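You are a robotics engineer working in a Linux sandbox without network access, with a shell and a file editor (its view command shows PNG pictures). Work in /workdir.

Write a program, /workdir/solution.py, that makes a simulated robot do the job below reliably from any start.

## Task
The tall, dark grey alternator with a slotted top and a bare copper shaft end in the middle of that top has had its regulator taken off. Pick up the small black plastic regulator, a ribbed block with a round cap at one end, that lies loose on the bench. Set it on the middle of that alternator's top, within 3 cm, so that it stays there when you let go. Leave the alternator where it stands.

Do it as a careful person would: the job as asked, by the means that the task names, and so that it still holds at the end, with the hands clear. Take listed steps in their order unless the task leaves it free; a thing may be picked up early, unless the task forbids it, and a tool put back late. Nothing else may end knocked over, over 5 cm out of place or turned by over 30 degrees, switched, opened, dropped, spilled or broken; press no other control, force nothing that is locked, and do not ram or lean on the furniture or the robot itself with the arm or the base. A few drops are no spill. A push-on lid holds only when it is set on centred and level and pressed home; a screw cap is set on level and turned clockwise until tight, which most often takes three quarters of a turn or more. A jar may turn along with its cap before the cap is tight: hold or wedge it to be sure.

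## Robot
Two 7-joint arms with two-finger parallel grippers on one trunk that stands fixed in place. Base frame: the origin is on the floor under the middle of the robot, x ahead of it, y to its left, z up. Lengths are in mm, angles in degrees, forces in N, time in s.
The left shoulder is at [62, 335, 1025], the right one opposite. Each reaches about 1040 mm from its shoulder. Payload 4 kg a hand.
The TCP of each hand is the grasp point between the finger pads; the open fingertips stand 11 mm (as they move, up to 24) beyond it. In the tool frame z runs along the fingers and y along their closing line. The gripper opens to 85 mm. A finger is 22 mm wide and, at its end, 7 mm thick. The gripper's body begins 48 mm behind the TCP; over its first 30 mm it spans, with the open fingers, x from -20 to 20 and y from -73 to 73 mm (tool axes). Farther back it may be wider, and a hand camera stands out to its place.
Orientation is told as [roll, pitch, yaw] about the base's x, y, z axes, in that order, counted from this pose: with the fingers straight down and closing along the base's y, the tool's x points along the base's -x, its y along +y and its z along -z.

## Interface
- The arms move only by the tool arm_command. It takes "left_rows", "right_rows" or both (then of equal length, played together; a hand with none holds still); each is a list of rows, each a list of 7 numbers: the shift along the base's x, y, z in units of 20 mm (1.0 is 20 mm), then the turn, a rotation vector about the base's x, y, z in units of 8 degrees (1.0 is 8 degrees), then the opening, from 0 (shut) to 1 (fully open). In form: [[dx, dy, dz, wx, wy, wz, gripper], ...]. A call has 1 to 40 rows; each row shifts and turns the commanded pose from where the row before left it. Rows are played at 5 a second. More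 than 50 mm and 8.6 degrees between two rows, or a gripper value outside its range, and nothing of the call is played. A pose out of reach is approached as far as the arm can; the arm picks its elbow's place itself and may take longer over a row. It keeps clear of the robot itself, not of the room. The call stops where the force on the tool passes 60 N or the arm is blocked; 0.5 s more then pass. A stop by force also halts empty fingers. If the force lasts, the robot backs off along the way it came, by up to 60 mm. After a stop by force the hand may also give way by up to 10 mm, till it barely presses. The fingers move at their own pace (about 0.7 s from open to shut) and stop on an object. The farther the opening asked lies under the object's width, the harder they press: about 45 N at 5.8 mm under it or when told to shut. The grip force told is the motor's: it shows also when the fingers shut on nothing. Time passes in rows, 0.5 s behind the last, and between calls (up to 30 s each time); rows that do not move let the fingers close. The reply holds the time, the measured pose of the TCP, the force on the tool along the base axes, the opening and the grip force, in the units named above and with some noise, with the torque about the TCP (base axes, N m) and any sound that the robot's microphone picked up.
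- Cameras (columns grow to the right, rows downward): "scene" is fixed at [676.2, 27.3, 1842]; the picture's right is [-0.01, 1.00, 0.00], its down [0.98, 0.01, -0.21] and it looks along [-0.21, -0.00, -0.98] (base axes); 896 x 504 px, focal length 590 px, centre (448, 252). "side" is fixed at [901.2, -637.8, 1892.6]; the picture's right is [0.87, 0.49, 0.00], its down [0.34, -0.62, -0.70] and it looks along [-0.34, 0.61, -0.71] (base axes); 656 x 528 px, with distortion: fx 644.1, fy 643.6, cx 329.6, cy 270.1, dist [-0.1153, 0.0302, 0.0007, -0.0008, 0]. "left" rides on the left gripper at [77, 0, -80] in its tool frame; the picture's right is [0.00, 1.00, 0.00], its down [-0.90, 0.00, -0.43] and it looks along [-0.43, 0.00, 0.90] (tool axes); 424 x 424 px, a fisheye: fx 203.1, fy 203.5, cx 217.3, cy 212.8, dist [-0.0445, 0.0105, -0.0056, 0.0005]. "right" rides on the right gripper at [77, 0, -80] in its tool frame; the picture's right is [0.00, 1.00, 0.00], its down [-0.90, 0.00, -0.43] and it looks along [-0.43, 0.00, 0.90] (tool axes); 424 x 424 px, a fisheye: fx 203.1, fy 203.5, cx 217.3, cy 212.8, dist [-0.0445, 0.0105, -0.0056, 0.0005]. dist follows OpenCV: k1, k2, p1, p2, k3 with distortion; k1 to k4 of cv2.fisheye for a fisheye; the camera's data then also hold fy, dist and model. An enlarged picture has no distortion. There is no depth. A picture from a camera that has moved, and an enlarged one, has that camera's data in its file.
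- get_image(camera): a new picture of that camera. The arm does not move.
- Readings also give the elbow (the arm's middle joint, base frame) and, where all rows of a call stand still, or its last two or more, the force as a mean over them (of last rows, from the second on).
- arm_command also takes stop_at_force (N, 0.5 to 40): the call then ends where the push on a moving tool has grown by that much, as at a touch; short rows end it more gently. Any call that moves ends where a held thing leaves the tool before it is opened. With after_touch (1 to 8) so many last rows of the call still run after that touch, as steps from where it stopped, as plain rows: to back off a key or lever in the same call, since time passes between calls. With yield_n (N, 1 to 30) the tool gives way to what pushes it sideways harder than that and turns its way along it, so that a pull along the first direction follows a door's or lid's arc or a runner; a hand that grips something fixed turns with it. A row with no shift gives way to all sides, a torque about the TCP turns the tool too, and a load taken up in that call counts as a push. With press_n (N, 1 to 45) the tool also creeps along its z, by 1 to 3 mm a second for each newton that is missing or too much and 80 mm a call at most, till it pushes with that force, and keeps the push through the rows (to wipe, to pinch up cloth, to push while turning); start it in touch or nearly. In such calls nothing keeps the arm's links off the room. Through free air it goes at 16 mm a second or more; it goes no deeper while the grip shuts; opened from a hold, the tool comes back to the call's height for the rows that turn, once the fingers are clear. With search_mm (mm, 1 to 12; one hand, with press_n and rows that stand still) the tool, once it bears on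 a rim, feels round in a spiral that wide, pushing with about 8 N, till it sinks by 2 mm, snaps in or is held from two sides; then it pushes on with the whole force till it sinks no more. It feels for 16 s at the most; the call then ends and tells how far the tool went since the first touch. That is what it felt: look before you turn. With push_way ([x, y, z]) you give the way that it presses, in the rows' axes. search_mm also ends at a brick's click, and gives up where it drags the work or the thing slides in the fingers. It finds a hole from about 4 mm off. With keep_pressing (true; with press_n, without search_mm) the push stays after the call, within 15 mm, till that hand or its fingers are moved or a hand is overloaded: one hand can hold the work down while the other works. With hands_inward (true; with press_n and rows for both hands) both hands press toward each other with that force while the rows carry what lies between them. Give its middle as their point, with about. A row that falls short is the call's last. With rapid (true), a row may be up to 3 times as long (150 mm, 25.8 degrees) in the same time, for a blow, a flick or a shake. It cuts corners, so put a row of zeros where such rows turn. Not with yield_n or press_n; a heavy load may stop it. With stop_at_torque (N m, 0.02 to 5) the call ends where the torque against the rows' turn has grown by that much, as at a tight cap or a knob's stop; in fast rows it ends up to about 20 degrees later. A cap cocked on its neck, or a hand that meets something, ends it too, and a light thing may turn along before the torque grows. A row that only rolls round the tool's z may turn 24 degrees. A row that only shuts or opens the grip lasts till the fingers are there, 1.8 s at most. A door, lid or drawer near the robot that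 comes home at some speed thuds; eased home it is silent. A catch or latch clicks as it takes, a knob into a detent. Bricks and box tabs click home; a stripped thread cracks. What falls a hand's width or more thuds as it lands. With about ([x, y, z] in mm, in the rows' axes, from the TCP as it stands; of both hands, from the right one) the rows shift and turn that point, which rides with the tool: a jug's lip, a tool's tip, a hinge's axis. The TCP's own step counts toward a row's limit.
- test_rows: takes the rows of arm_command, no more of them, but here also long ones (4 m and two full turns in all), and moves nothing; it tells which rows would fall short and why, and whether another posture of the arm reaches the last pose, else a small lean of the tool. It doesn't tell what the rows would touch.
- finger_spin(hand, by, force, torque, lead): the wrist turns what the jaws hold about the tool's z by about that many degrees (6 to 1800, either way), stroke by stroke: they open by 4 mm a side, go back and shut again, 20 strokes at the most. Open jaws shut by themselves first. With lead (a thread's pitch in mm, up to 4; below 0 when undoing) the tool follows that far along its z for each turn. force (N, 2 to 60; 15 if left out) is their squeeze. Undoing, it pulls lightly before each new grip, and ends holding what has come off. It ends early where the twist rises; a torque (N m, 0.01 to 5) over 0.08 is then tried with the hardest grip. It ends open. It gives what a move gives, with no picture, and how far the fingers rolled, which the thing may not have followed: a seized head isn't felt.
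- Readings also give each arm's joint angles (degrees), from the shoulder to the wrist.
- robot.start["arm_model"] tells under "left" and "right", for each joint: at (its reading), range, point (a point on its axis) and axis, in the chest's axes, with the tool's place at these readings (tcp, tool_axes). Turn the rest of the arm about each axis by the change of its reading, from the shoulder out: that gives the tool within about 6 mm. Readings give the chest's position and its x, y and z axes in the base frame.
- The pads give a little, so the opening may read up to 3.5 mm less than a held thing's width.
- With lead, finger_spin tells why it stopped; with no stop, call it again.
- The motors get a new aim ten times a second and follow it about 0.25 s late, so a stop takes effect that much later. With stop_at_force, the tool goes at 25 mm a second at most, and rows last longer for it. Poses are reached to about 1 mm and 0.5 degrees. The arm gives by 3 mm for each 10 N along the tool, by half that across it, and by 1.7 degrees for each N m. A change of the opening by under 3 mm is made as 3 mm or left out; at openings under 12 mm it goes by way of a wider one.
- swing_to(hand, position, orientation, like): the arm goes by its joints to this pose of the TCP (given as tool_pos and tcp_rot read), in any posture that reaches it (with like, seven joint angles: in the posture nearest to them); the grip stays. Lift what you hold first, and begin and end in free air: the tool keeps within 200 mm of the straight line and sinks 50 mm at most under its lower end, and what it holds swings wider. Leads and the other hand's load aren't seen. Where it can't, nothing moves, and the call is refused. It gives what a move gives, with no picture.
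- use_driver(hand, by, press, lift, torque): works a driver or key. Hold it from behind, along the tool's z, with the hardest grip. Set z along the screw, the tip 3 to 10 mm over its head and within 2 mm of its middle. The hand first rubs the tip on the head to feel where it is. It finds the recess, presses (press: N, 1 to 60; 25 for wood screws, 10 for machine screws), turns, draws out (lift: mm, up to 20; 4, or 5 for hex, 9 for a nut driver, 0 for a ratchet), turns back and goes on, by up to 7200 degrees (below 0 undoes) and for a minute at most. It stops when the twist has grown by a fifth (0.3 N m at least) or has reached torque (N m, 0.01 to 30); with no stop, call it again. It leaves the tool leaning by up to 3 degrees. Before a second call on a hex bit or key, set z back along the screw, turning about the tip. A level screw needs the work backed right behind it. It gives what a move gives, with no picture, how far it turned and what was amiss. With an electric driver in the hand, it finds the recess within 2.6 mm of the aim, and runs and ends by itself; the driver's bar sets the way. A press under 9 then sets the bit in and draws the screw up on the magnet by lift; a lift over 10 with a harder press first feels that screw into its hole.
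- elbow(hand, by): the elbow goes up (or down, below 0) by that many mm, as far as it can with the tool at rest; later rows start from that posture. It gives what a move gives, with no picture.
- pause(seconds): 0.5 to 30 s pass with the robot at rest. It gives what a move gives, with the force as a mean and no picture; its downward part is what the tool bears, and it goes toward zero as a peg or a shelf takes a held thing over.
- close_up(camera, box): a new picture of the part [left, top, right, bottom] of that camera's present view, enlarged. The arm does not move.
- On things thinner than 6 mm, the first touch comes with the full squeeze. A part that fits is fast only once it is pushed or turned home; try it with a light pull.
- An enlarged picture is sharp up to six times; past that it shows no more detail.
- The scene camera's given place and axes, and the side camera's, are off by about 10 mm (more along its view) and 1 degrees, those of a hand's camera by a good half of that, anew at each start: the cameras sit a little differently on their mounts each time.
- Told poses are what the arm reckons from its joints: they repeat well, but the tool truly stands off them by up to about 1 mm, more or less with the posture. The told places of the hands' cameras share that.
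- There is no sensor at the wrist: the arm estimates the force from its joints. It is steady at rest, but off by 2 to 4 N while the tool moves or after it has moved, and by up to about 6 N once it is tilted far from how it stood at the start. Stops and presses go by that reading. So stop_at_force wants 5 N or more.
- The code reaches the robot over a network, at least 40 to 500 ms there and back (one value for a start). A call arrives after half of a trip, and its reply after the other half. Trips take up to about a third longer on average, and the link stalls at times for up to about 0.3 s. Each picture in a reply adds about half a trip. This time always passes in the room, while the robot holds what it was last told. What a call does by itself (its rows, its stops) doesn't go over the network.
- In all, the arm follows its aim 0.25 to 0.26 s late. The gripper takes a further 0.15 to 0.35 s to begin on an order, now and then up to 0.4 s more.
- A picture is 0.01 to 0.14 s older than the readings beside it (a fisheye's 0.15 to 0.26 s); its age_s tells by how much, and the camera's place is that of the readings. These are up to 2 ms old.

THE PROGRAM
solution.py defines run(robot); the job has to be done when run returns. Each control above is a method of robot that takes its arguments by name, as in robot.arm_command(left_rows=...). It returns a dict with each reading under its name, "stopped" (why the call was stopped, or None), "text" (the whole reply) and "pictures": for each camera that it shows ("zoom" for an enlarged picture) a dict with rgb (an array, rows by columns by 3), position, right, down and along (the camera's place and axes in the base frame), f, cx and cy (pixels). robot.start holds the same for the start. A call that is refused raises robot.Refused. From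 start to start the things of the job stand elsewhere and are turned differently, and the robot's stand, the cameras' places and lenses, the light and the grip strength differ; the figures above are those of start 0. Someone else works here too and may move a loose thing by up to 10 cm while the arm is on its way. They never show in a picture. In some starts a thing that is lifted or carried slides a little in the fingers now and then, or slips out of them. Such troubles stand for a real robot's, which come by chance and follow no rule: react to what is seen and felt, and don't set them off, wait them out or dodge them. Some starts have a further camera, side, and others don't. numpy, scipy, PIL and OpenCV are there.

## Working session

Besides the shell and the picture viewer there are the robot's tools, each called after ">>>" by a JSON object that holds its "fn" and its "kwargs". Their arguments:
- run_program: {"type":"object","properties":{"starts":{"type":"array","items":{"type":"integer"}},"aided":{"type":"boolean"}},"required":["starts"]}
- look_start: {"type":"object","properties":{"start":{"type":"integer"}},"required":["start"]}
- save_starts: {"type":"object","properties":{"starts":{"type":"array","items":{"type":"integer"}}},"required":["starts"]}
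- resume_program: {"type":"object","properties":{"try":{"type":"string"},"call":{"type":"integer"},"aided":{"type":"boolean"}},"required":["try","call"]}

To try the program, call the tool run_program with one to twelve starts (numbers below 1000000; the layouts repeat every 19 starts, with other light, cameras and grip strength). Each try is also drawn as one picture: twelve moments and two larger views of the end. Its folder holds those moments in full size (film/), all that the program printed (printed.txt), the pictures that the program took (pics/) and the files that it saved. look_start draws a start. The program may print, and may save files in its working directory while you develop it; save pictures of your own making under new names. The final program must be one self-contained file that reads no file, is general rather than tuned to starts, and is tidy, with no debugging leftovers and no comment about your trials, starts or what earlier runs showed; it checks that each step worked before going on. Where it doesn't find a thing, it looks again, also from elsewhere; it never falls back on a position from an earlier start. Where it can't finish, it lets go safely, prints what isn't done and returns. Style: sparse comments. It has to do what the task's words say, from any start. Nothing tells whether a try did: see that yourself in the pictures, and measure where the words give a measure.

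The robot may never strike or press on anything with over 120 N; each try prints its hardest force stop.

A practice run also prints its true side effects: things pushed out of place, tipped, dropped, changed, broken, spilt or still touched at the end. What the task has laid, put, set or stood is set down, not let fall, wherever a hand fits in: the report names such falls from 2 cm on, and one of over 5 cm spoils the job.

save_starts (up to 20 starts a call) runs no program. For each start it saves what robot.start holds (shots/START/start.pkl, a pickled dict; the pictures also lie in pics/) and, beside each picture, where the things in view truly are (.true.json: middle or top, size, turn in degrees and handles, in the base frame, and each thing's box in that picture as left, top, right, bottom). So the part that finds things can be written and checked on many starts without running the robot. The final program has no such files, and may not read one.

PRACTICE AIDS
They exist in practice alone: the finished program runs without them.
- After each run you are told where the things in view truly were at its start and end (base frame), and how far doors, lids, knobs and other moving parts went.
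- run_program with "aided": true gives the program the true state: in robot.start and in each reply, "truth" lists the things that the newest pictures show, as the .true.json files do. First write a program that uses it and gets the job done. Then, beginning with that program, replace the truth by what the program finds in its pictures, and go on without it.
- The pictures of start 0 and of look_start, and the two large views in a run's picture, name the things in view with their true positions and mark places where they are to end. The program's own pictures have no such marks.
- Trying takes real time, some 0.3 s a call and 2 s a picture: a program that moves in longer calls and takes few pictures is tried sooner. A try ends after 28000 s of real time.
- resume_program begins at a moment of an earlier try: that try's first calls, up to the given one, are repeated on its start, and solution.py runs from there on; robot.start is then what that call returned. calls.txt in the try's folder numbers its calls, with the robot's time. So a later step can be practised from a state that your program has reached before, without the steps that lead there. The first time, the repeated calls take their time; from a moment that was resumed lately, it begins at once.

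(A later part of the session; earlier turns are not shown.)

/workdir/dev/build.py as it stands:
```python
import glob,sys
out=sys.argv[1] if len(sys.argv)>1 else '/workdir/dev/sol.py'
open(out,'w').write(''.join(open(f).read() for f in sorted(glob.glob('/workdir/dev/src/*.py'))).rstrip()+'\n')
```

```bash
cd /workdir; ls dev dev/src; wc -l dev/src/*.py; cat dev/mk.sh; cat dev/src/1_*.py dev/src/2_*.py
```

```text
dev:
base.py
build.py
cal.py
cal_0.pkl
cal_1.pkl
cal_7.pkl
cal_o0.pkl
cal_o14.pkl
cal_o18.pkl
cal_o8.pkl
data.py
debug.py
drop.py
fu.py
g.py
inhand.py
lg.py
looks.py
mk.sh
mod.py
params.pkl
plantest.py
refine.py
room_0.pkl
room_1.pkl
room_7.pkl
room_o0.pkl
room_o14.pkl
room_o18.pkl
room_o8.pkl
sol.py
src
src_with_slide
st.py
sv_013_start8.pkl
sv_015_start11.pkl
sv_015_start6.pkl
sv_015_start9.pkl
sv_017_start14.pkl
sv_018_start5.pkl
sv_021_start18.pkl
vis.py

dev/src:
1_geometry.py
2_pictures.py
3_room.py
4_models.py
5_finding.py
6_planning.py
7_job.py
  161 dev/src/1_geometry.py
  144 dev/src/2_pictures.py
  168 dev/src/3_room.py
  123 dev/src/4_models.py
  161 dev/src/5_finding.py
  230 dev/src/6_planning.py
  315 dev/src/7_job.py
 1302 total
cd /workdir; python3 dev/build.py solution.py; [ "$1" = clean ] || cat dev/debug.py >> solution.py; python3 -c "import ast;ast.parse(open('/workdir/solution.py').read())"
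"""Sets the loose regulator on the middle of the dark alternator's top.

The hand camera surveys the bench. Its pictures give its own true mounting, a map of
the free space and the places of both parts. Lengths are in mm, angles in degrees.
"""
import functools
import itertools

import cv2
import numpy as np
from scipy import ndimage
from scipy.optimize import least_squares
from scipy.spatial import ConvexHull
from scipy.spatial.transform import Rotation
from scipy.special import softmax

rng = np.random.default_rng(0)
norm = np.linalg.norm
UP = np.array([0.0, 0.0, 1.0])


class Trouble(Exception):
    """A step did not work."""


# Geometry: a pose is a 4 x 4 matrix, or a stack of them.

def unit(v):
    return v / (norm(v, axis=-1, keepdims=True) + 1e-12)


def polar(radius, azimuth, z=0.0):
    a = np.radians(azimuth)
    return np.stack(np.broadcast_arrays(radius * np.cos(a), radius * np.sin(a), z), -1)


def pose(position=(0, 0, 0), rotvec=(0, 0, 0)):
    position, rotvec = np.broadcast_arrays(np.asarray(position, float), np.asarray(rotvec, float))
    T = np.zeros(position.shape[:-1] + (4, 4))
    T[..., :3, :3] = Rotation.from_rotvec(rotvec.copy(), degrees=True).as_matrix()
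    T[..., :3, 3] = position
    T[..., 3, 3] = 1
    return T


def turn(axis, angle):
    return pose(rotvec=np.multiply.outer(angle, np.eye(3)["xyz".index(axis)]))


def frame(position, x, y, z):
    T = pose(position)
    T[:3, :3] = Rotation.from_matrix(np.column_stack([x, y, z])).as_matrix()
    return T


def inv(T):
    return np.linalg.inv(T)


def apply(T, points):
    return points @ np.swapaxes(T[..., :3, :3], -1, -2) + T[..., None, :3, 3]


def shifted(T, by):
    return pose(by) @ T


def turn_between(A, B):
    return Rotation.from_matrix(B[..., :3, :3] @ np.swapaxes(A[..., :3, :3], -1, -2)).as_rotvec(degrees=True)


def between(A, B, share):
    """The poses that lie these shares of the way from A to B."""
    share = np.asarray(share, float)[..., None]
    T = pose(rotvec=share * turn_between(A, B)) @ A
    T[..., :3, 3] = A[:3, 3] + share * (B[:3, 3] - A[:3, 3])
    return T


def along(a, b, step):
    n = max(1, round(norm(b - a) / step))
    return a + np.outer((np.arange(n) + 0.5) / n, b - a)


class Prism:
    """A convex outline, drawn out along an axis from lo to hi."""

    def __init__(self, outline, lo, hi, axis=2, shine=0):
        self.shine = shine
        low, high = (np.insert(np.array(outline, float), axis, h, axis=1) for h in (lo, hi))
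        self.corners = np.vstack([low, high])
        self.edges = [*zip(low, high), *zip(low, np.roll(low, 1, 0)), *zip(high, np.roll(high, 1, 0))]
        self.planes = np.unique(ConvexHull(self.corners).equations.round(4), axis=0)

    def skin(self, step):
        lo, hi = self.corners.min(0), self.corners.max(0)
        axes = [np.linspace(a, b, int(np.ceil((b - a) / step)) + 1) for a, b in zip(lo, hi)]
        grid = np.stack(np.meshgrid(*axes), -1).reshape(-1, 3)
        depth = grid @ self.planes[:, :3].T + self.planes[:, 3]
        face, depth = depth.argmax(1), depth.max(1)
        faces = (grid - self.planes[face, :3] * depth[:, None])[(depth < 0.01) & (depth > -0.7 * step)]
        return thinned(np.vstack([self.corners, *(along(a, b, step) for a, b in self.edges), faces]), 0.8 * step)

    def hit(self, origin, rays):
        """How far each ray goes till it meets the prism, and the normal there."""
        slope = rays @ self.planes[:, :3].T + 1e-12
        reach = -(self.planes[:, :3] @ origin + self.planes[:, 3]) / slope
        entry = np.where(slope < 0, reach, -np.inf)
        near, far = entry.max(1), np.where(slope > 0, reach, np.inf).min(1)
        return np.where((near < far) & (near > 0), near, np.inf), self.planes[entry.argmax(1), :3]


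def thinned(points, step):
    return points[np.unique(np.round(points / step), axis=0, return_index=True)[1]]


def skin(prisms, step):
    return np.vstack([p.skin(step) for p in prisms])


def gap(prisms, points):
    """About how far each point lies outside the prisms."""
    return np.min([(points @ p.planes[:, :3].T + p.planes[:, 3]).max(-1) for p in prisms], axis=0)


def rect(a0, a1, b0, b1):
    return [(a0, b0), (a1, b0), (a1, b1), (a0, b1)]


def disc(a, b, radius, sides=16):
    return polar(radius, np.arange(sides) * 360 / sides)[:, :2] + (a, b)


# The hand, in the tool's frame.

CAMERA = frame([77, 0, -80], [0, 1, 0], [-0.9, 0, -0.43], [-0.43, 0, 0.9])
OPEN = 85.0
WRIST = np.array([0.0, 0.0, -310.0])
HAND = [Prism(rect(-20, 20, -38, 38), -105, -47), Prism(disc(0, 0, 40, 12), -280, -100),
        Prism(disc(0, 0, 48, 12), -355, -270), Prism(rect(-53, -28, -18, 18), -119, -81),
        Prism(rect(60, 98, -17, 17), -116, -76), Prism(rect(30, 70, -17, 17), -145, -100),
        Prism(rect(35, 81, -47, 47), -168, -143)]


def fingertip(width):
    """How far the fingertips stand beyond the TCP."""
    return np.sqrt(57.5 ** 2 - (width / 2 - 5.7) ** 2) - 33


def fingers(width):
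    h, t = width / 2, fingertip(width)
    links = (([(h, t), (h + 8, t), (h + 9, t - 38), (h, t - 38)], 11),
             ([(h, t - 34), (h + 12, t - 32), (h + 31, t - 46), (h + 31, t - 56), (h, t - 50)], 14),
             ([(h + 31, t - 48), (69, -72), (69, -92), (10, -84), (h, t - 46)], 20))
    return [Prism(np.multiply(outline, (side, 1)), -x, x, axis=0) for outline, x in links for side in (1, -1)]


def leaning(azimuth, lean, spin):
    """The tool with its wrist leant toward the azimuth. At spin 0 the camera is on the low side."""
    return turn("z", azimuth) @ turn("y", lean) @ turn("x", 180) @ turn("z", spin)


# Pictures

def sample(image, uv, outside=0.0):
    flat = np.ascontiguousarray(uv, "f4").reshape(-1, 2)
    rows = np.pad(flat, ((0, -len(flat) % 1024), (0, 0))).reshape(-1, 1024, 2)
    values = cv2.remap(image, rows, None, cv2.INTER_LINEAR, borderValue=(outside,) * 4)
    return values.reshape((-1,) + image.shape[2:])[:len(flat)].reshape(uv.shape[:-1] + image.shape[2:])


def blurred(image, sigma):
    return cv2.GaussianBlur(image, (0, 0), sigma)


class View:
    """A picture of the hand's camera, whole or enlarged."""

    def __init__(self, picture, width, held=None, offset=np.eye(4)):
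        self.rgb = np.asarray(picture["rgb"], "f4")
        self.grey = self.rgb.mean(2)
        self.log = np.log(self.grey + 20)
        self.focal = np.array([picture["f"], picture.get("fy", picture["f"])])
        self.centre = np.array([picture["cx"], picture["cy"]]) - 0.5
        self.bend = picture["dist"] if picture.get("model") == "fisheye" else None
        self.told = frame(*(picture[k] for k in ("position", "right", "down", "along")))
        self.tool = self.told @ inv(CAMERA)
        self.width, self.held = width, held
        self.mount(offset)

    def mount(self, offset):
        """Puts the camera that far off its told place, and masks what the hand hides."""
        self.pose = self.told @ offset
        self.eye = self.pose[:3, 3]
        v, u = np.indices(self.grey.shape)
        self.rays = (self.bearings(np.dstack([u, v])) @ self.pose[:3, :3].T).astype("f4")
        self.free = np.ones(self.grey.shape, "f4")
        if self.bend is not None:
            self.free[np.hypot(u - u.mean(), v - v.mean()) > u.mean() - 8] = 0
        self.hide(self.tool, fingers(self.width) + HAND[:1])
        if self.held is not None:
            self.hide(self.tool @ self.held, REGULATOR.parts)

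    def hide(self, T, prisms):
        for prism in prisms:
            points = apply(inv(self.pose) @ T, prism.skin(8))
            points = points[unit(points)[:, 2] > 0.3]
            if len(points) > 2:
                cv2.fillConvexPoly(self.free, cv2.convexHull(self.pixels(points).astype("i4")), 0)
        self.free = cv2.erode(self.free, np.ones((5, 5), "u1"))

    def stretch(self, angle):
        return 1 + angle ** 2 * np.polyval(self.bend[::-1], angle ** 2)

    def pixels(self, points):
        xy, z = points[..., :2], points[..., 2:]
        if self.bend is None:
            return xy / np.maximum(z, 1.0) * self.focal + self.centre
        r = np.hypot(xy[..., :1], xy[..., 1:]) + 1e-9
        angle = np.minimum(np.arctan2(r, z), 1.3)
        return xy * (angle * self.stretch(angle) / r) * self.focal + self.centre

    def project(self, points):
        return self.pixels((points - self.eye) @ self.pose[:3, :3])

    def bearings(self, uv):
        xy = (uv - self.centre) / self.focal
        if self.bend is None:
            return unit(np.insert(xy, 2, 1.0, axis=-1))
        angle = r = norm(xy, axis=-1, keepdims=True)
        for _ in range(5):
            angle = r / self.stretch(np.minimum(angle, 1.3))
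        return np.concatenate([unit(xy) * np.sin(angle), np.cos(angle)], -1)

    def at(self, image, points, outside=0.0):
        return sample(image, self.project(points), outside)

    def scale(self, point):
        """Pixels to the mm there."""
        return self.focal[0] / norm(point - self.eye)


def features(view):
    image = cv2.resize((255 * (view.grey / 255) ** 0.7).astype("u1"), None, fx=2, fy=2, interpolation=cv2.INTER_CUBIC)
    mask = cv2.resize(cv2.erode(view.free, np.ones((9, 9))), None, fx=2, fy=2).astype("u1")
    points, marks = cv2.SIFT_create(3000, contrastThreshold=0.015, enable_precise_upscale=True).detectAndCompute(image, mask)
    if len(points) < 2:
        return np.zeros((2, 3)), np.zeros((2, 128))
    return view.bearings(np.array([p.pt for p in points]) / 2 - 0.25), np.sqrt(marks / marks.sum(1, keepdims=True))


def matches(views):
    """Features seen twice: the two views' numbers and the two bearings."""
    found, pairs = [features(v) for v in views], []
    for i, j in itertools.combinations(range(len(views)), 2):
        unlike = 1 - found[i][1] @ found[j][1].T
        best, two = unlike.argmin(1), np.partition(unlike, 1, axis=1)
        good = (unlike.argmin(0)[best] == np.arange(len(best))) & (two[:, 0] < 0.6 * two[:, 1])
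        a, b = found[i][0][good], found[j][0][best[good]]
        ray_a, ray_b = a @ views[i].told[:3, :3].T, b @ views[j].told[:3, :3].T
        off_plane = (unit(np.cross(views[j].eye - views[i].eye, ray_a)) * ray_b).sum(1)
        good = (np.abs(off_plane) < 0.06) & ((ray_a * ray_b).sum(1) < 0.998)
        pairs.append((np.full(good.sum(), i), np.full(good.sum(), j), a[good], b[good]))
    return [np.concatenate(column) for column in zip(*pairs)]


def calibrate(views):
    """Finds the camera's offset on its mount, at which matched rays meet. Returns it and those points."""
    first, second, a, b = matches(views)
    if len(a) < 200:
        raise Trouble("the pictures have too little in common")
    told = np.array([v.told for v in views])

    def offsets(x):
        own = x[:6] + (x[6:].reshape(-1, 6) if len(x) > 6 else 0)
        return pose(own[..., :3], own[..., 3:])

    def rays(x):
        T = told @ offsets(x)
        return (T[first, :3, 3], np.einsum("nij,nj->ni", T[first, :3, :3], a),
                T[second, :3, 3], np.einsum("nij,nj->ni", T[second, :3, :3], b))

    def miss(x):
        p, u, q, v = rays(x)
        m, n = np.cross(q - p, u), np.cross(q - p, v)
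        return views[0].focal[0] * (m * v).sum(1) / np.sqrt((m * m + n * n).sum(1))

    def weighed(x):
        e = miss(x) / 0.3
        return np.r_[np.sign(e) * np.sqrt(np.log1p(e * e)), x / spread]

    x = np.zeros(6)
    for scale in (2.0, 0.5):
        x = least_squares(lambda y: np.r_[miss(y), y / np.repeat([20, 2], 3)], x, loss="cauchy", f_scale=scale).x
    good = np.abs(miss(x)) < 1
    first, second, a, b = first[good], second[good], a[good], b[good]
    spread = np.r_[np.repeat([6, 0.7], 3), np.tile(np.repeat([0.4, 0.06], 3), len(views))]
    x = least_squares(weighed, np.r_[x, np.zeros(6 * len(views))], ftol=1e-4).x
    for view, offset in zip(views, offsets(x)):
        view.mount(offset)
    p, u, q, v = rays(x)
    n = np.cross(u, v)
    points = p + u * ((np.cross(q - p, v) * n).sum(1) / (n * n).sum(1))[:, None]
    return offsets(x[:6]), points[norm(n, axis=1) > 0.2]
```

```bash
cd /workdir; cat dev/src/3_*.py dev/src/4_*.py
```

```text
# The room

def grid(xs, ys, z):
    return np.stack(np.broadcast_arrays(xs[:, None], ys[None, :], z), -1)


def ranges(view, others, heights):
    """How far off the thing in each pixel is: the level plane at which the views agree best."""
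    def mean(image, size=7):
        return cv2.blur(image, (size, size))

    def texture(v):
        without_red = np.log(v.rgb[..., 1:].mean(2) + 20)
        return blurred(without_red, 0.7) - blurred(without_red, 4)

    shape = view.grey.shape[::-1]
    drop = np.maximum(-view.rays[..., 2], 0.15)
    slopes = cv2.resize(view.rays / drop[..., None], None, fx=0.25, fy=0.25)
    a, textures = texture(view), [texture(v) for v in others]
    noise = 0.02 ** 2
    mean_a = mean(a)
    spread_a = np.abs(mean(a * a) - mean_a ** 2) + noise
    scores = []
    for z in heights:
        best = [np.zeros_like(a)] * 3
        for other, image in zip(others, textures):
            uv = cv2.resize(other.project(view.eye + slopes * (view.eye[2] - z)).astype("f4"), shape)
            b = cv2.remap(image, uv, None, cv2.INTER_LINEAR)
            mean_b = mean(b)
            alike = (mean(a * b) - mean_a * mean_b) / np.sqrt(spread_a * (np.abs(mean(b * b) - mean_b ** 2) + noise))
            alike = mean(alike * cv2.remap(other.free, uv, None, cv2.INTER_NEAREST), 3)
            for k in range(3):
                best[k], alike = np.maximum(best[k], alike), np.minimum(best[k], alike)
        scores.append(sum(best) / 3)
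    scores = np.array(scores)
    k = np.clip(scores.argmax(0), 1, len(heights) - 2)
    lo, mid, hi = (np.take_along_axis(scores, k[None] + d, 0)[0] for d in (-1, 0, 1))
    z = heights[k] + (heights[1] - heights[0]) * np.clip((hi - lo) / np.maximum(4 * mid - 2 * hi - 2 * lo, 1e-4), -0.5, 0.5)
    return np.where((mid > 0.5) & (view.free > 0) & (drop > 0.3), (view.eye[2] - z) / drop, np.nan).astype("f4")


def agreed_ranges(views, heights):
    """Each view's ranges, where three more views bear them out."""
    found = [ranges(v, sorted(views, key=lambda o: norm(o.eye - v.eye))[1:7], heights) for v in views]
    kept = []
    for view, own in zip(views, found):
        known = np.isfinite(own)
        points = view.eye + view.rays[known] * own[known, None]
        votes = sum(np.abs(v.at(r, points, np.nan) - norm(points - v.eye, axis=1)) < 5
                    for v, r in zip(views, found) if v is not view)
        known[known] = votes >= 3
        kept.append(np.where(known, own, np.nan))
    return kept


def plain(view):
    """The pixels that look like the bare bench top: light, even and without colour."""
    grey, colour = blurred(view.grey, 0.7), blurred(view.rgb, 0.7)
    below = (view.free > 0) & (view.rays[..., 2] < -0.7)
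    level = np.percentile(grey[below], 85)
    colour = colour / np.median(colour[below & (grey >= level)], axis=0)
    neutral = np.ptp(colour, axis=2) < 0.2 * colour.max(2)
    even = np.hypot(*np.gradient(np.log(grey + 25))) < 0.06
    return ((grey > 0.5 * level) & neutral & even & (view.rays[..., 2] < -0.3)) * view.free


def bare_ranges(views, masks, bench):
    """Each view's ranges to the bench top, where it and two more see that bare."""
    found = []
    for view, mask in zip(views, masks):
        reach = (bench - view.eye[2]) / np.minimum(view.rays[..., 2], -0.3)
        votes = sum(v.at(m, view.eye + view.rays * reach[..., None]) for v, m in zip(views, masks))
        found.append(np.where((mask > 0) & (votes > 2.5), reach, np.nan).astype("f4"))
    return found


def on_strands(views, points):
    """Which points lie on thin coloured things, such as a straw, that have no face to take a range from."""
    votes, seen = np.zeros((2, len(points)), "f4")
    for done, view in enumerate(views):
        colour = np.ptp(np.log(blurred(view.rgb, 0.6) + 15), axis=2)
        ridge = cv2.morphologyEx(colour, cv2.MORPH_TOPHAT, np.ones((5, 5)))
        thin = np.clip(ridge / 0.15, 0, 1) * (ridge > 0.5 * cv2.dilate(ridge, np.ones((5, 5)))) * view.free
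        left = (seen - votes < 2.5) & (done - votes < len(views) - 4)
        uv = view.project(points[left])
        votes[left] += sample(cv2.dilate(thin, np.ones((2, 2))), uv + 0.5)
        seen[left] += sample(view.free, uv)
    return (votes > 5) & (seen - votes < 2.5)


class Room:
    """The bench's height and rim, and a grid of what stands on it."""
    CELL = 4.0

    def __init__(self, views, heights):
        lowest = np.percentile(heights[heights > np.median(heights) - 200], 5)
        measured = agreed_ranges(views, np.arange(lowest - 20, lowest + 280, 4.0))
        clouds = [v.eye + v.rays * r[..., None] for v, r in zip(views, measured)]
        masks = [plain(v) for v in views]
        even = np.vstack([c[(m > 0) & np.isfinite(r)] for c, m, r in zip(clouds, masks, measured)])
        counts, edges = np.histogram(even[:, 2], np.arange(lowest - 20, lowest + 20, 0.5))
        self.bench = edges[ndimage.gaussian_filter1d(counts.astype(float), 2).argmax()] + 0.25
        bare = bare_ranges(views, masks, self.bench)

        self.corner, shape = np.array([350, -450, self.bench + 5]), np.array([190, 290, 80])
        top = self.counted(even[np.abs(even[:, 2] - self.bench) < 2] + 7 * UP, shape).any(2)
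        top &= ndimage.uniform_filter(top.astype("f4"), 7) > 0.4
        self.rim = ConvexHull(self.corner[:2] + (np.argwhere(top) + 0.5) * self.CELL).equations
        points = np.vstack([c[np.isfinite(r) & np.isnan(b)] for c, r, b in zip(clouds, measured, bare)])
        hits = self.counted(points, shape)
        hits *= ndimage.uniform_filter(hits, 3) * 27 >= 10
        # Whatever lies under a seen surface is solid, unless the views look through it.
        roof = (hits > 0) | ndimage.binary_closing(hits > 0, np.ones((7, 7, 1)))
        self.solid = np.maximum.accumulate(roof[..., ::-1], axis=2)[..., ::-1].copy()
        points = self.points(self.solid)
        through = sum(v.at(np.where(np.isnan(b), r - 10, b), points, np.nan) > norm(points - v.eye, axis=1)
                      for v, r, b in zip(views, measured, bare))
        support = ndimage.maximum_filter1d(hits, 5, axis=2, origin=-2)
        self.solid[self.solid] = through < 2 + support[self.solid] / 2
        self.faces = self.solid & (hits > 0)
        self.add_strands(views)
        self.update()

    def add_strands(self, views):
        air = ~self.solid
        air[..., :25] = air[140:] = False
        self.solid[air] = on_strands(views, self.points(air).astype("f4"))

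    def counted(self, points, shape):
        cells = np.floor((points - self.corner) / self.CELL).astype(int)
        counts = np.zeros(shape, "f4")
        np.add.at(counts, tuple(cells[((cells >= 0) & (cells < shape)).all(1)].T), 1)
        return counts

    def points(self, cells):
        return self.corner + (np.argwhere(cells) + 0.5) * self.CELL

    def update(self):
        labels, _ = ndimage.label(self.solid, np.ones((3, 3, 3)))
        self.solid &= (np.bincount(labels.ravel()) >= 12)[labels]
        outside, inside = (ndimage.distance_transform_edt(cells).astype("f4") for cells in (~self.solid, self.solid))
        self.distance = (outside - np.maximum(inside - 1, 0)) * self.CELL

    def replace(self, T, prisms, margin, others=()):
        """Frees the cells about the prisms at pose T, and fills in the others."""
        self.solid[self.solid] = gap(prisms, apply(inv(T), self.points(self.solid))) > margin
        if others:
            self.solid |= self.counted(apply(T, skin(others, 3)), self.solid.shape) > 0
        self.update()

    def gap(self, points):
        cells = np.moveaxis((points - self.corner) / self.CELL - 0.5, -1, 0)
        return ndimage.map_coordinates(self.distance, cells, order=1, mode="nearest")

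    def inset(self, points):
        """How far inside the seen bench top the points lie."""
        return -(points[..., :2] @ self.rim[:, :2].T + self.rim[:, 2]).max(-1)

    def tops(self):
        """The height of each column over the bench."""
        return (self.solid * (5 + self.CELL * np.arange(1, self.solid.shape[2] + 1, dtype="f4"))).max(2)

    def shows(self, view, point):
        """Whether nothing hides the point from that view."""
        sight = along(point + 35 * unit(view.eye - point), view.eye, 5)
        return view.at(view.free, point[None])[0] > 0.9 and self.gap(sight).min() > 3


# The two parts, and how their edges are fitted to pictures

class Model:
    """Prisms that are hollow (shine -1), dark (0), grey (1) or bright metal (2), before a ground of a given shine."""

    def __init__(self, parts, ground=1.6):
        self.parts, self.ground = parts, ground
        edges = [edge for part in parts for edge in part.edges]
        pieces = [along(a, b, 2.0) for a, b in edges]
        self.points = np.vstack(pieces)
        self.ways = np.repeat([unit(b - a) for a, b in edges], [len(p) for p in pieces], axis=0)

    def seen(self, eye, points):
        rays = unit(points - eye)
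        depths, normals = zip(*(part.hit(eye, rays) for part in self.parts))
        first, each = np.argmin(depths, 0), np.arange(len(rays))
        depth = np.minimum(np.array(depths)[first, each], 1e4)
        shine = np.where(depth < 1e4, np.array([part.shine for part in self.parts])[first], self.ground)
        return depth, np.array(normals)[first, each], shine

    def edges(self, T, view):
        """Visible edge points, the way across each toward its brighter side, and how sure that is."""
        eye = apply(inv(T), view.eye[None])[0]
        across = unit(np.cross(self.points - eye, self.ways))
        (d0, n0, s0), (d1, n1, s1) = (self.seen(eye, self.points + k * across) for k in (-0.1, 0.1))
        sure = np.abs(s1 - s0) > 0.5
        sharp = sure | (np.abs(d1 - d0) > 2) | ((n0 * n1).sum(1) < 0.8)
        keep = sharp & (np.abs(np.minimum(d0, d1) - norm(self.points - eye, axis=1)) < 1.5)
        keep &= view.at(view.free, apply(T, self.points)) > 0.9
        return self.points[keep], (across * np.where(s1 < s0, -1, 1)[:, None])[keep], sure[keep]

    def contrast(self, T, tries, view, reach):
        """How well the picture's light and dark agree, that far either side of the edges, for poses near T."""
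        points, across, sure = self.edges(T, view)
        if sure.sum() < 30:
            return np.zeros(tries.shape[:-2])
        pixel = 1 / view.scale(T[:3, 3])
        reach = max(reach, pixel)
        image = blurred(view.log, 0.4 * reach / pixel)
        dark, light = (view.at(image, apply(tries, (points + k * across)[sure]), np.nan) for k in (-reach, reach))
        return np.nan_to_num(np.tanh((light - dark) / 0.3)).mean(-1)

    def score(self, T, views):
        return float(np.mean([self.contrast(T, T, view, 1.0) for view in views]))

    def evidence(self, T, views):
        """Like score, but a sum over the edges: it tells between poses that show different ones."""
        return sum(self.edges(T, view)[2].sum() * (self.contrast(T, T, view, 1.0) - 0.2) for view in views)

    def steps(self, T, view, coarse):
        """For each edge point: how a change of pose moves it, and the steps in brightness found across it."""
        points, across, sure = self.edges(T, view)
        scale = view.scale(T[:3, 3])
        size = max(1 / scale, 0.3 * coarse)
        line = np.arange(-7, 7.1, 0.5) * size
        probes = apply(T, points[:, None] + line[:, None] * across[:, None])
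        profile = view.at(blurred(view.grey, 0.6 * size * scale), probes, np.nan) if len(points) else probes[..., 0]
        slope = np.nan_to_num(profile[:, 2:] - profile[:, :-2]) / (np.nan_to_num(profile).mean(1, keepdims=True) + 20)
        slope = np.where(sure[:, None], np.maximum(slope, 0), 0.5 * np.abs(slope))
        a, b, c = slope[:, :-2], slope[:, 1:-1], slope[:, 2:]
        place = line[2:-2] + 0.25 * size * np.clip((c - a) / np.maximum(2 * b - a - c, 1e-6), -1, 1)
        strength = ((b > a) & (b >= c)) * b ** 2 / (b ** 2 + 0.05 ** 2) * np.where(sure, 1, 0.5)[:, None]
        moves = np.hstack([across, np.radians(np.cross(points, across))])
        return moves, place, strength, np.full(len(points), size)

    def fit(self, T, views, spread, stages=(3, 2, 1, 1)):
        """The pose near T that suits the pictures. Spread: six ways in which T may be off, in its own axes."""
        gone, prior = np.zeros(6), inv(spread.T @ spread)
        for coarse in stages:
            moves, place, strength, size = (np.concatenate(c) for c in zip(*(self.steps(T, v, coarse) for v in views)))
            x = np.zeros(6)
            for slack in np.geomspace(3, 1, 8):
                pull = strength * np.exp(-0.5 * ((place - (moves @ x)[:, None]) / (slack * size[:, None])) ** 2)
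                aim = (pull * place).sum(1) / (pull.sum(1) + 1e-9)
                weighed = moves.T * (pull.sum(1) / (pull.sum(1) + 0.3) / (4 * size) ** 2)
                x = np.linalg.solve(weighed @ moves + prior, weighed @ aim - prior @ gone)
            gone += x
            T = T @ pose(x[:3], x[3:])
        return T

    def search(self, T, views, spread):
        """Like fit, but from several likely poses. Returns the best one and its score."""
        off = rng.uniform(-1.5, 1.5, (1500, 6)) @ spread
        tries = T @ pose(off[:, :3], off[:, 3:])
        order = np.argsort(-sum(self.contrast(T, tries, view, 2.5) for view in views))
        found = [self.fit(start, views, spread) for start in (T, *tries[order[:3]])]
        scores = [self.score(each, views) for each in found]
        best = np.argmax(np.add(scores, [0.02, 0, 0, 0]))
        return found[best], scores[best]


def pin(radius, azimuth, size, lo, hi, shine=0, sides=10):
    return Prism(disc(*polar(radius, azimuth)[:2], size, sides), lo, hi, shine=shine)


# The regulator's origin is under its middle; y points to the cap.
CAP = Prism(disc(0, 28.7, 14.5, 24), 0, 28)
BODY = Prism([(19.2, -1.2), (21.2, -15.4), (12.2, -31.5), (-12.2, -31.5), (-21.2, -15.4), (-19.2, -1.2)], 0, 15)
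REGULATOR = Model([
    CAP, BODY, Prism(rect(-9.3, 9.3, -43.2, -30), 3, 14.6), Prism(rect(-19, 19, 4.4, 13.5), 0, 2),
    Prism([(-10, 0), (10, 0), (10, 19.8), (8, 22.4), (-8, 22.4), (-10, 19.8)], -6.3, 14.1, axis=1),
    Prism(rect(-11.6, 11.6, -22.5, -6.3), 14, 16.8, shine=1),
    *(Prism(rect(x - 0.6, x + 0.6, -21.8, -6.3), 16, 19.2) for x in np.arange(-2, 3) * 4.6),
    *(Prism(rect(x - 1.3, x + 1.3, -1.2, 10.6), 21.5, 22.7, shine=2) for x in (-5.1, 5.1)),
    *(Prism(disc(x, 9, 5.9, 12), 0, 2, shine=2) for x in (-24, 24)),
    *(Prism(disc(x, 9, 3.1, 10), -0.05, 2.05, shine=1) for x in (-24, 24)),
    Prism(disc(0, 28.7, 11, 20), -0.05, 1, shine=-1), Prism(rect(-8, 8, -43.25, -42), 4.3, 13.3, shine=-1)])
REGULATOR_ON_DARK = Model(REGULATOR.parts, 0.3)

# The alternator's origin is on its shaft end; x points to the middle of the rectifier plate.
HEIGHT = 143.0
DIODES = [(33.2, a) for a in (17, 51, 84.5, -17, -51, -84.5)]
BOLTS = [(44.7, a) for a in (98, -32.6, -98)]
STUD = (38.2, 35)
ALTERNATOR = Model([
    pin(0, 0, 65, -120, -42, sides=32), pin(0, 0, 58.3, -50, -24.2, sides=32),
    pin(0, 0, 6.8, -3, 0, sides=12), pin(0, 0, 7.6, -20, -1.4, 2, 12),
    pin(0, 0, 13.6, -30, -23.8, 2, 16), pin(0, 0, 12, -30, -23.6, 0, 16),
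    *(pin(*place, 3.7, -9.3, -8.3, 2) for place in DIODES), *(pin(*place, 3.3, -8.2, -7.2, 2) for place in BOLTS),
    *(pin(30.5, a, 5.8, -15.4, -14.4, 2) for a in (-129.5, 129.5)), *(pin(30.5, a, 2.9, -15, -14.2) for a in (-129.5, 129.5)),
    pin(*STUD, 3.3, -3, 9, 2)])
```

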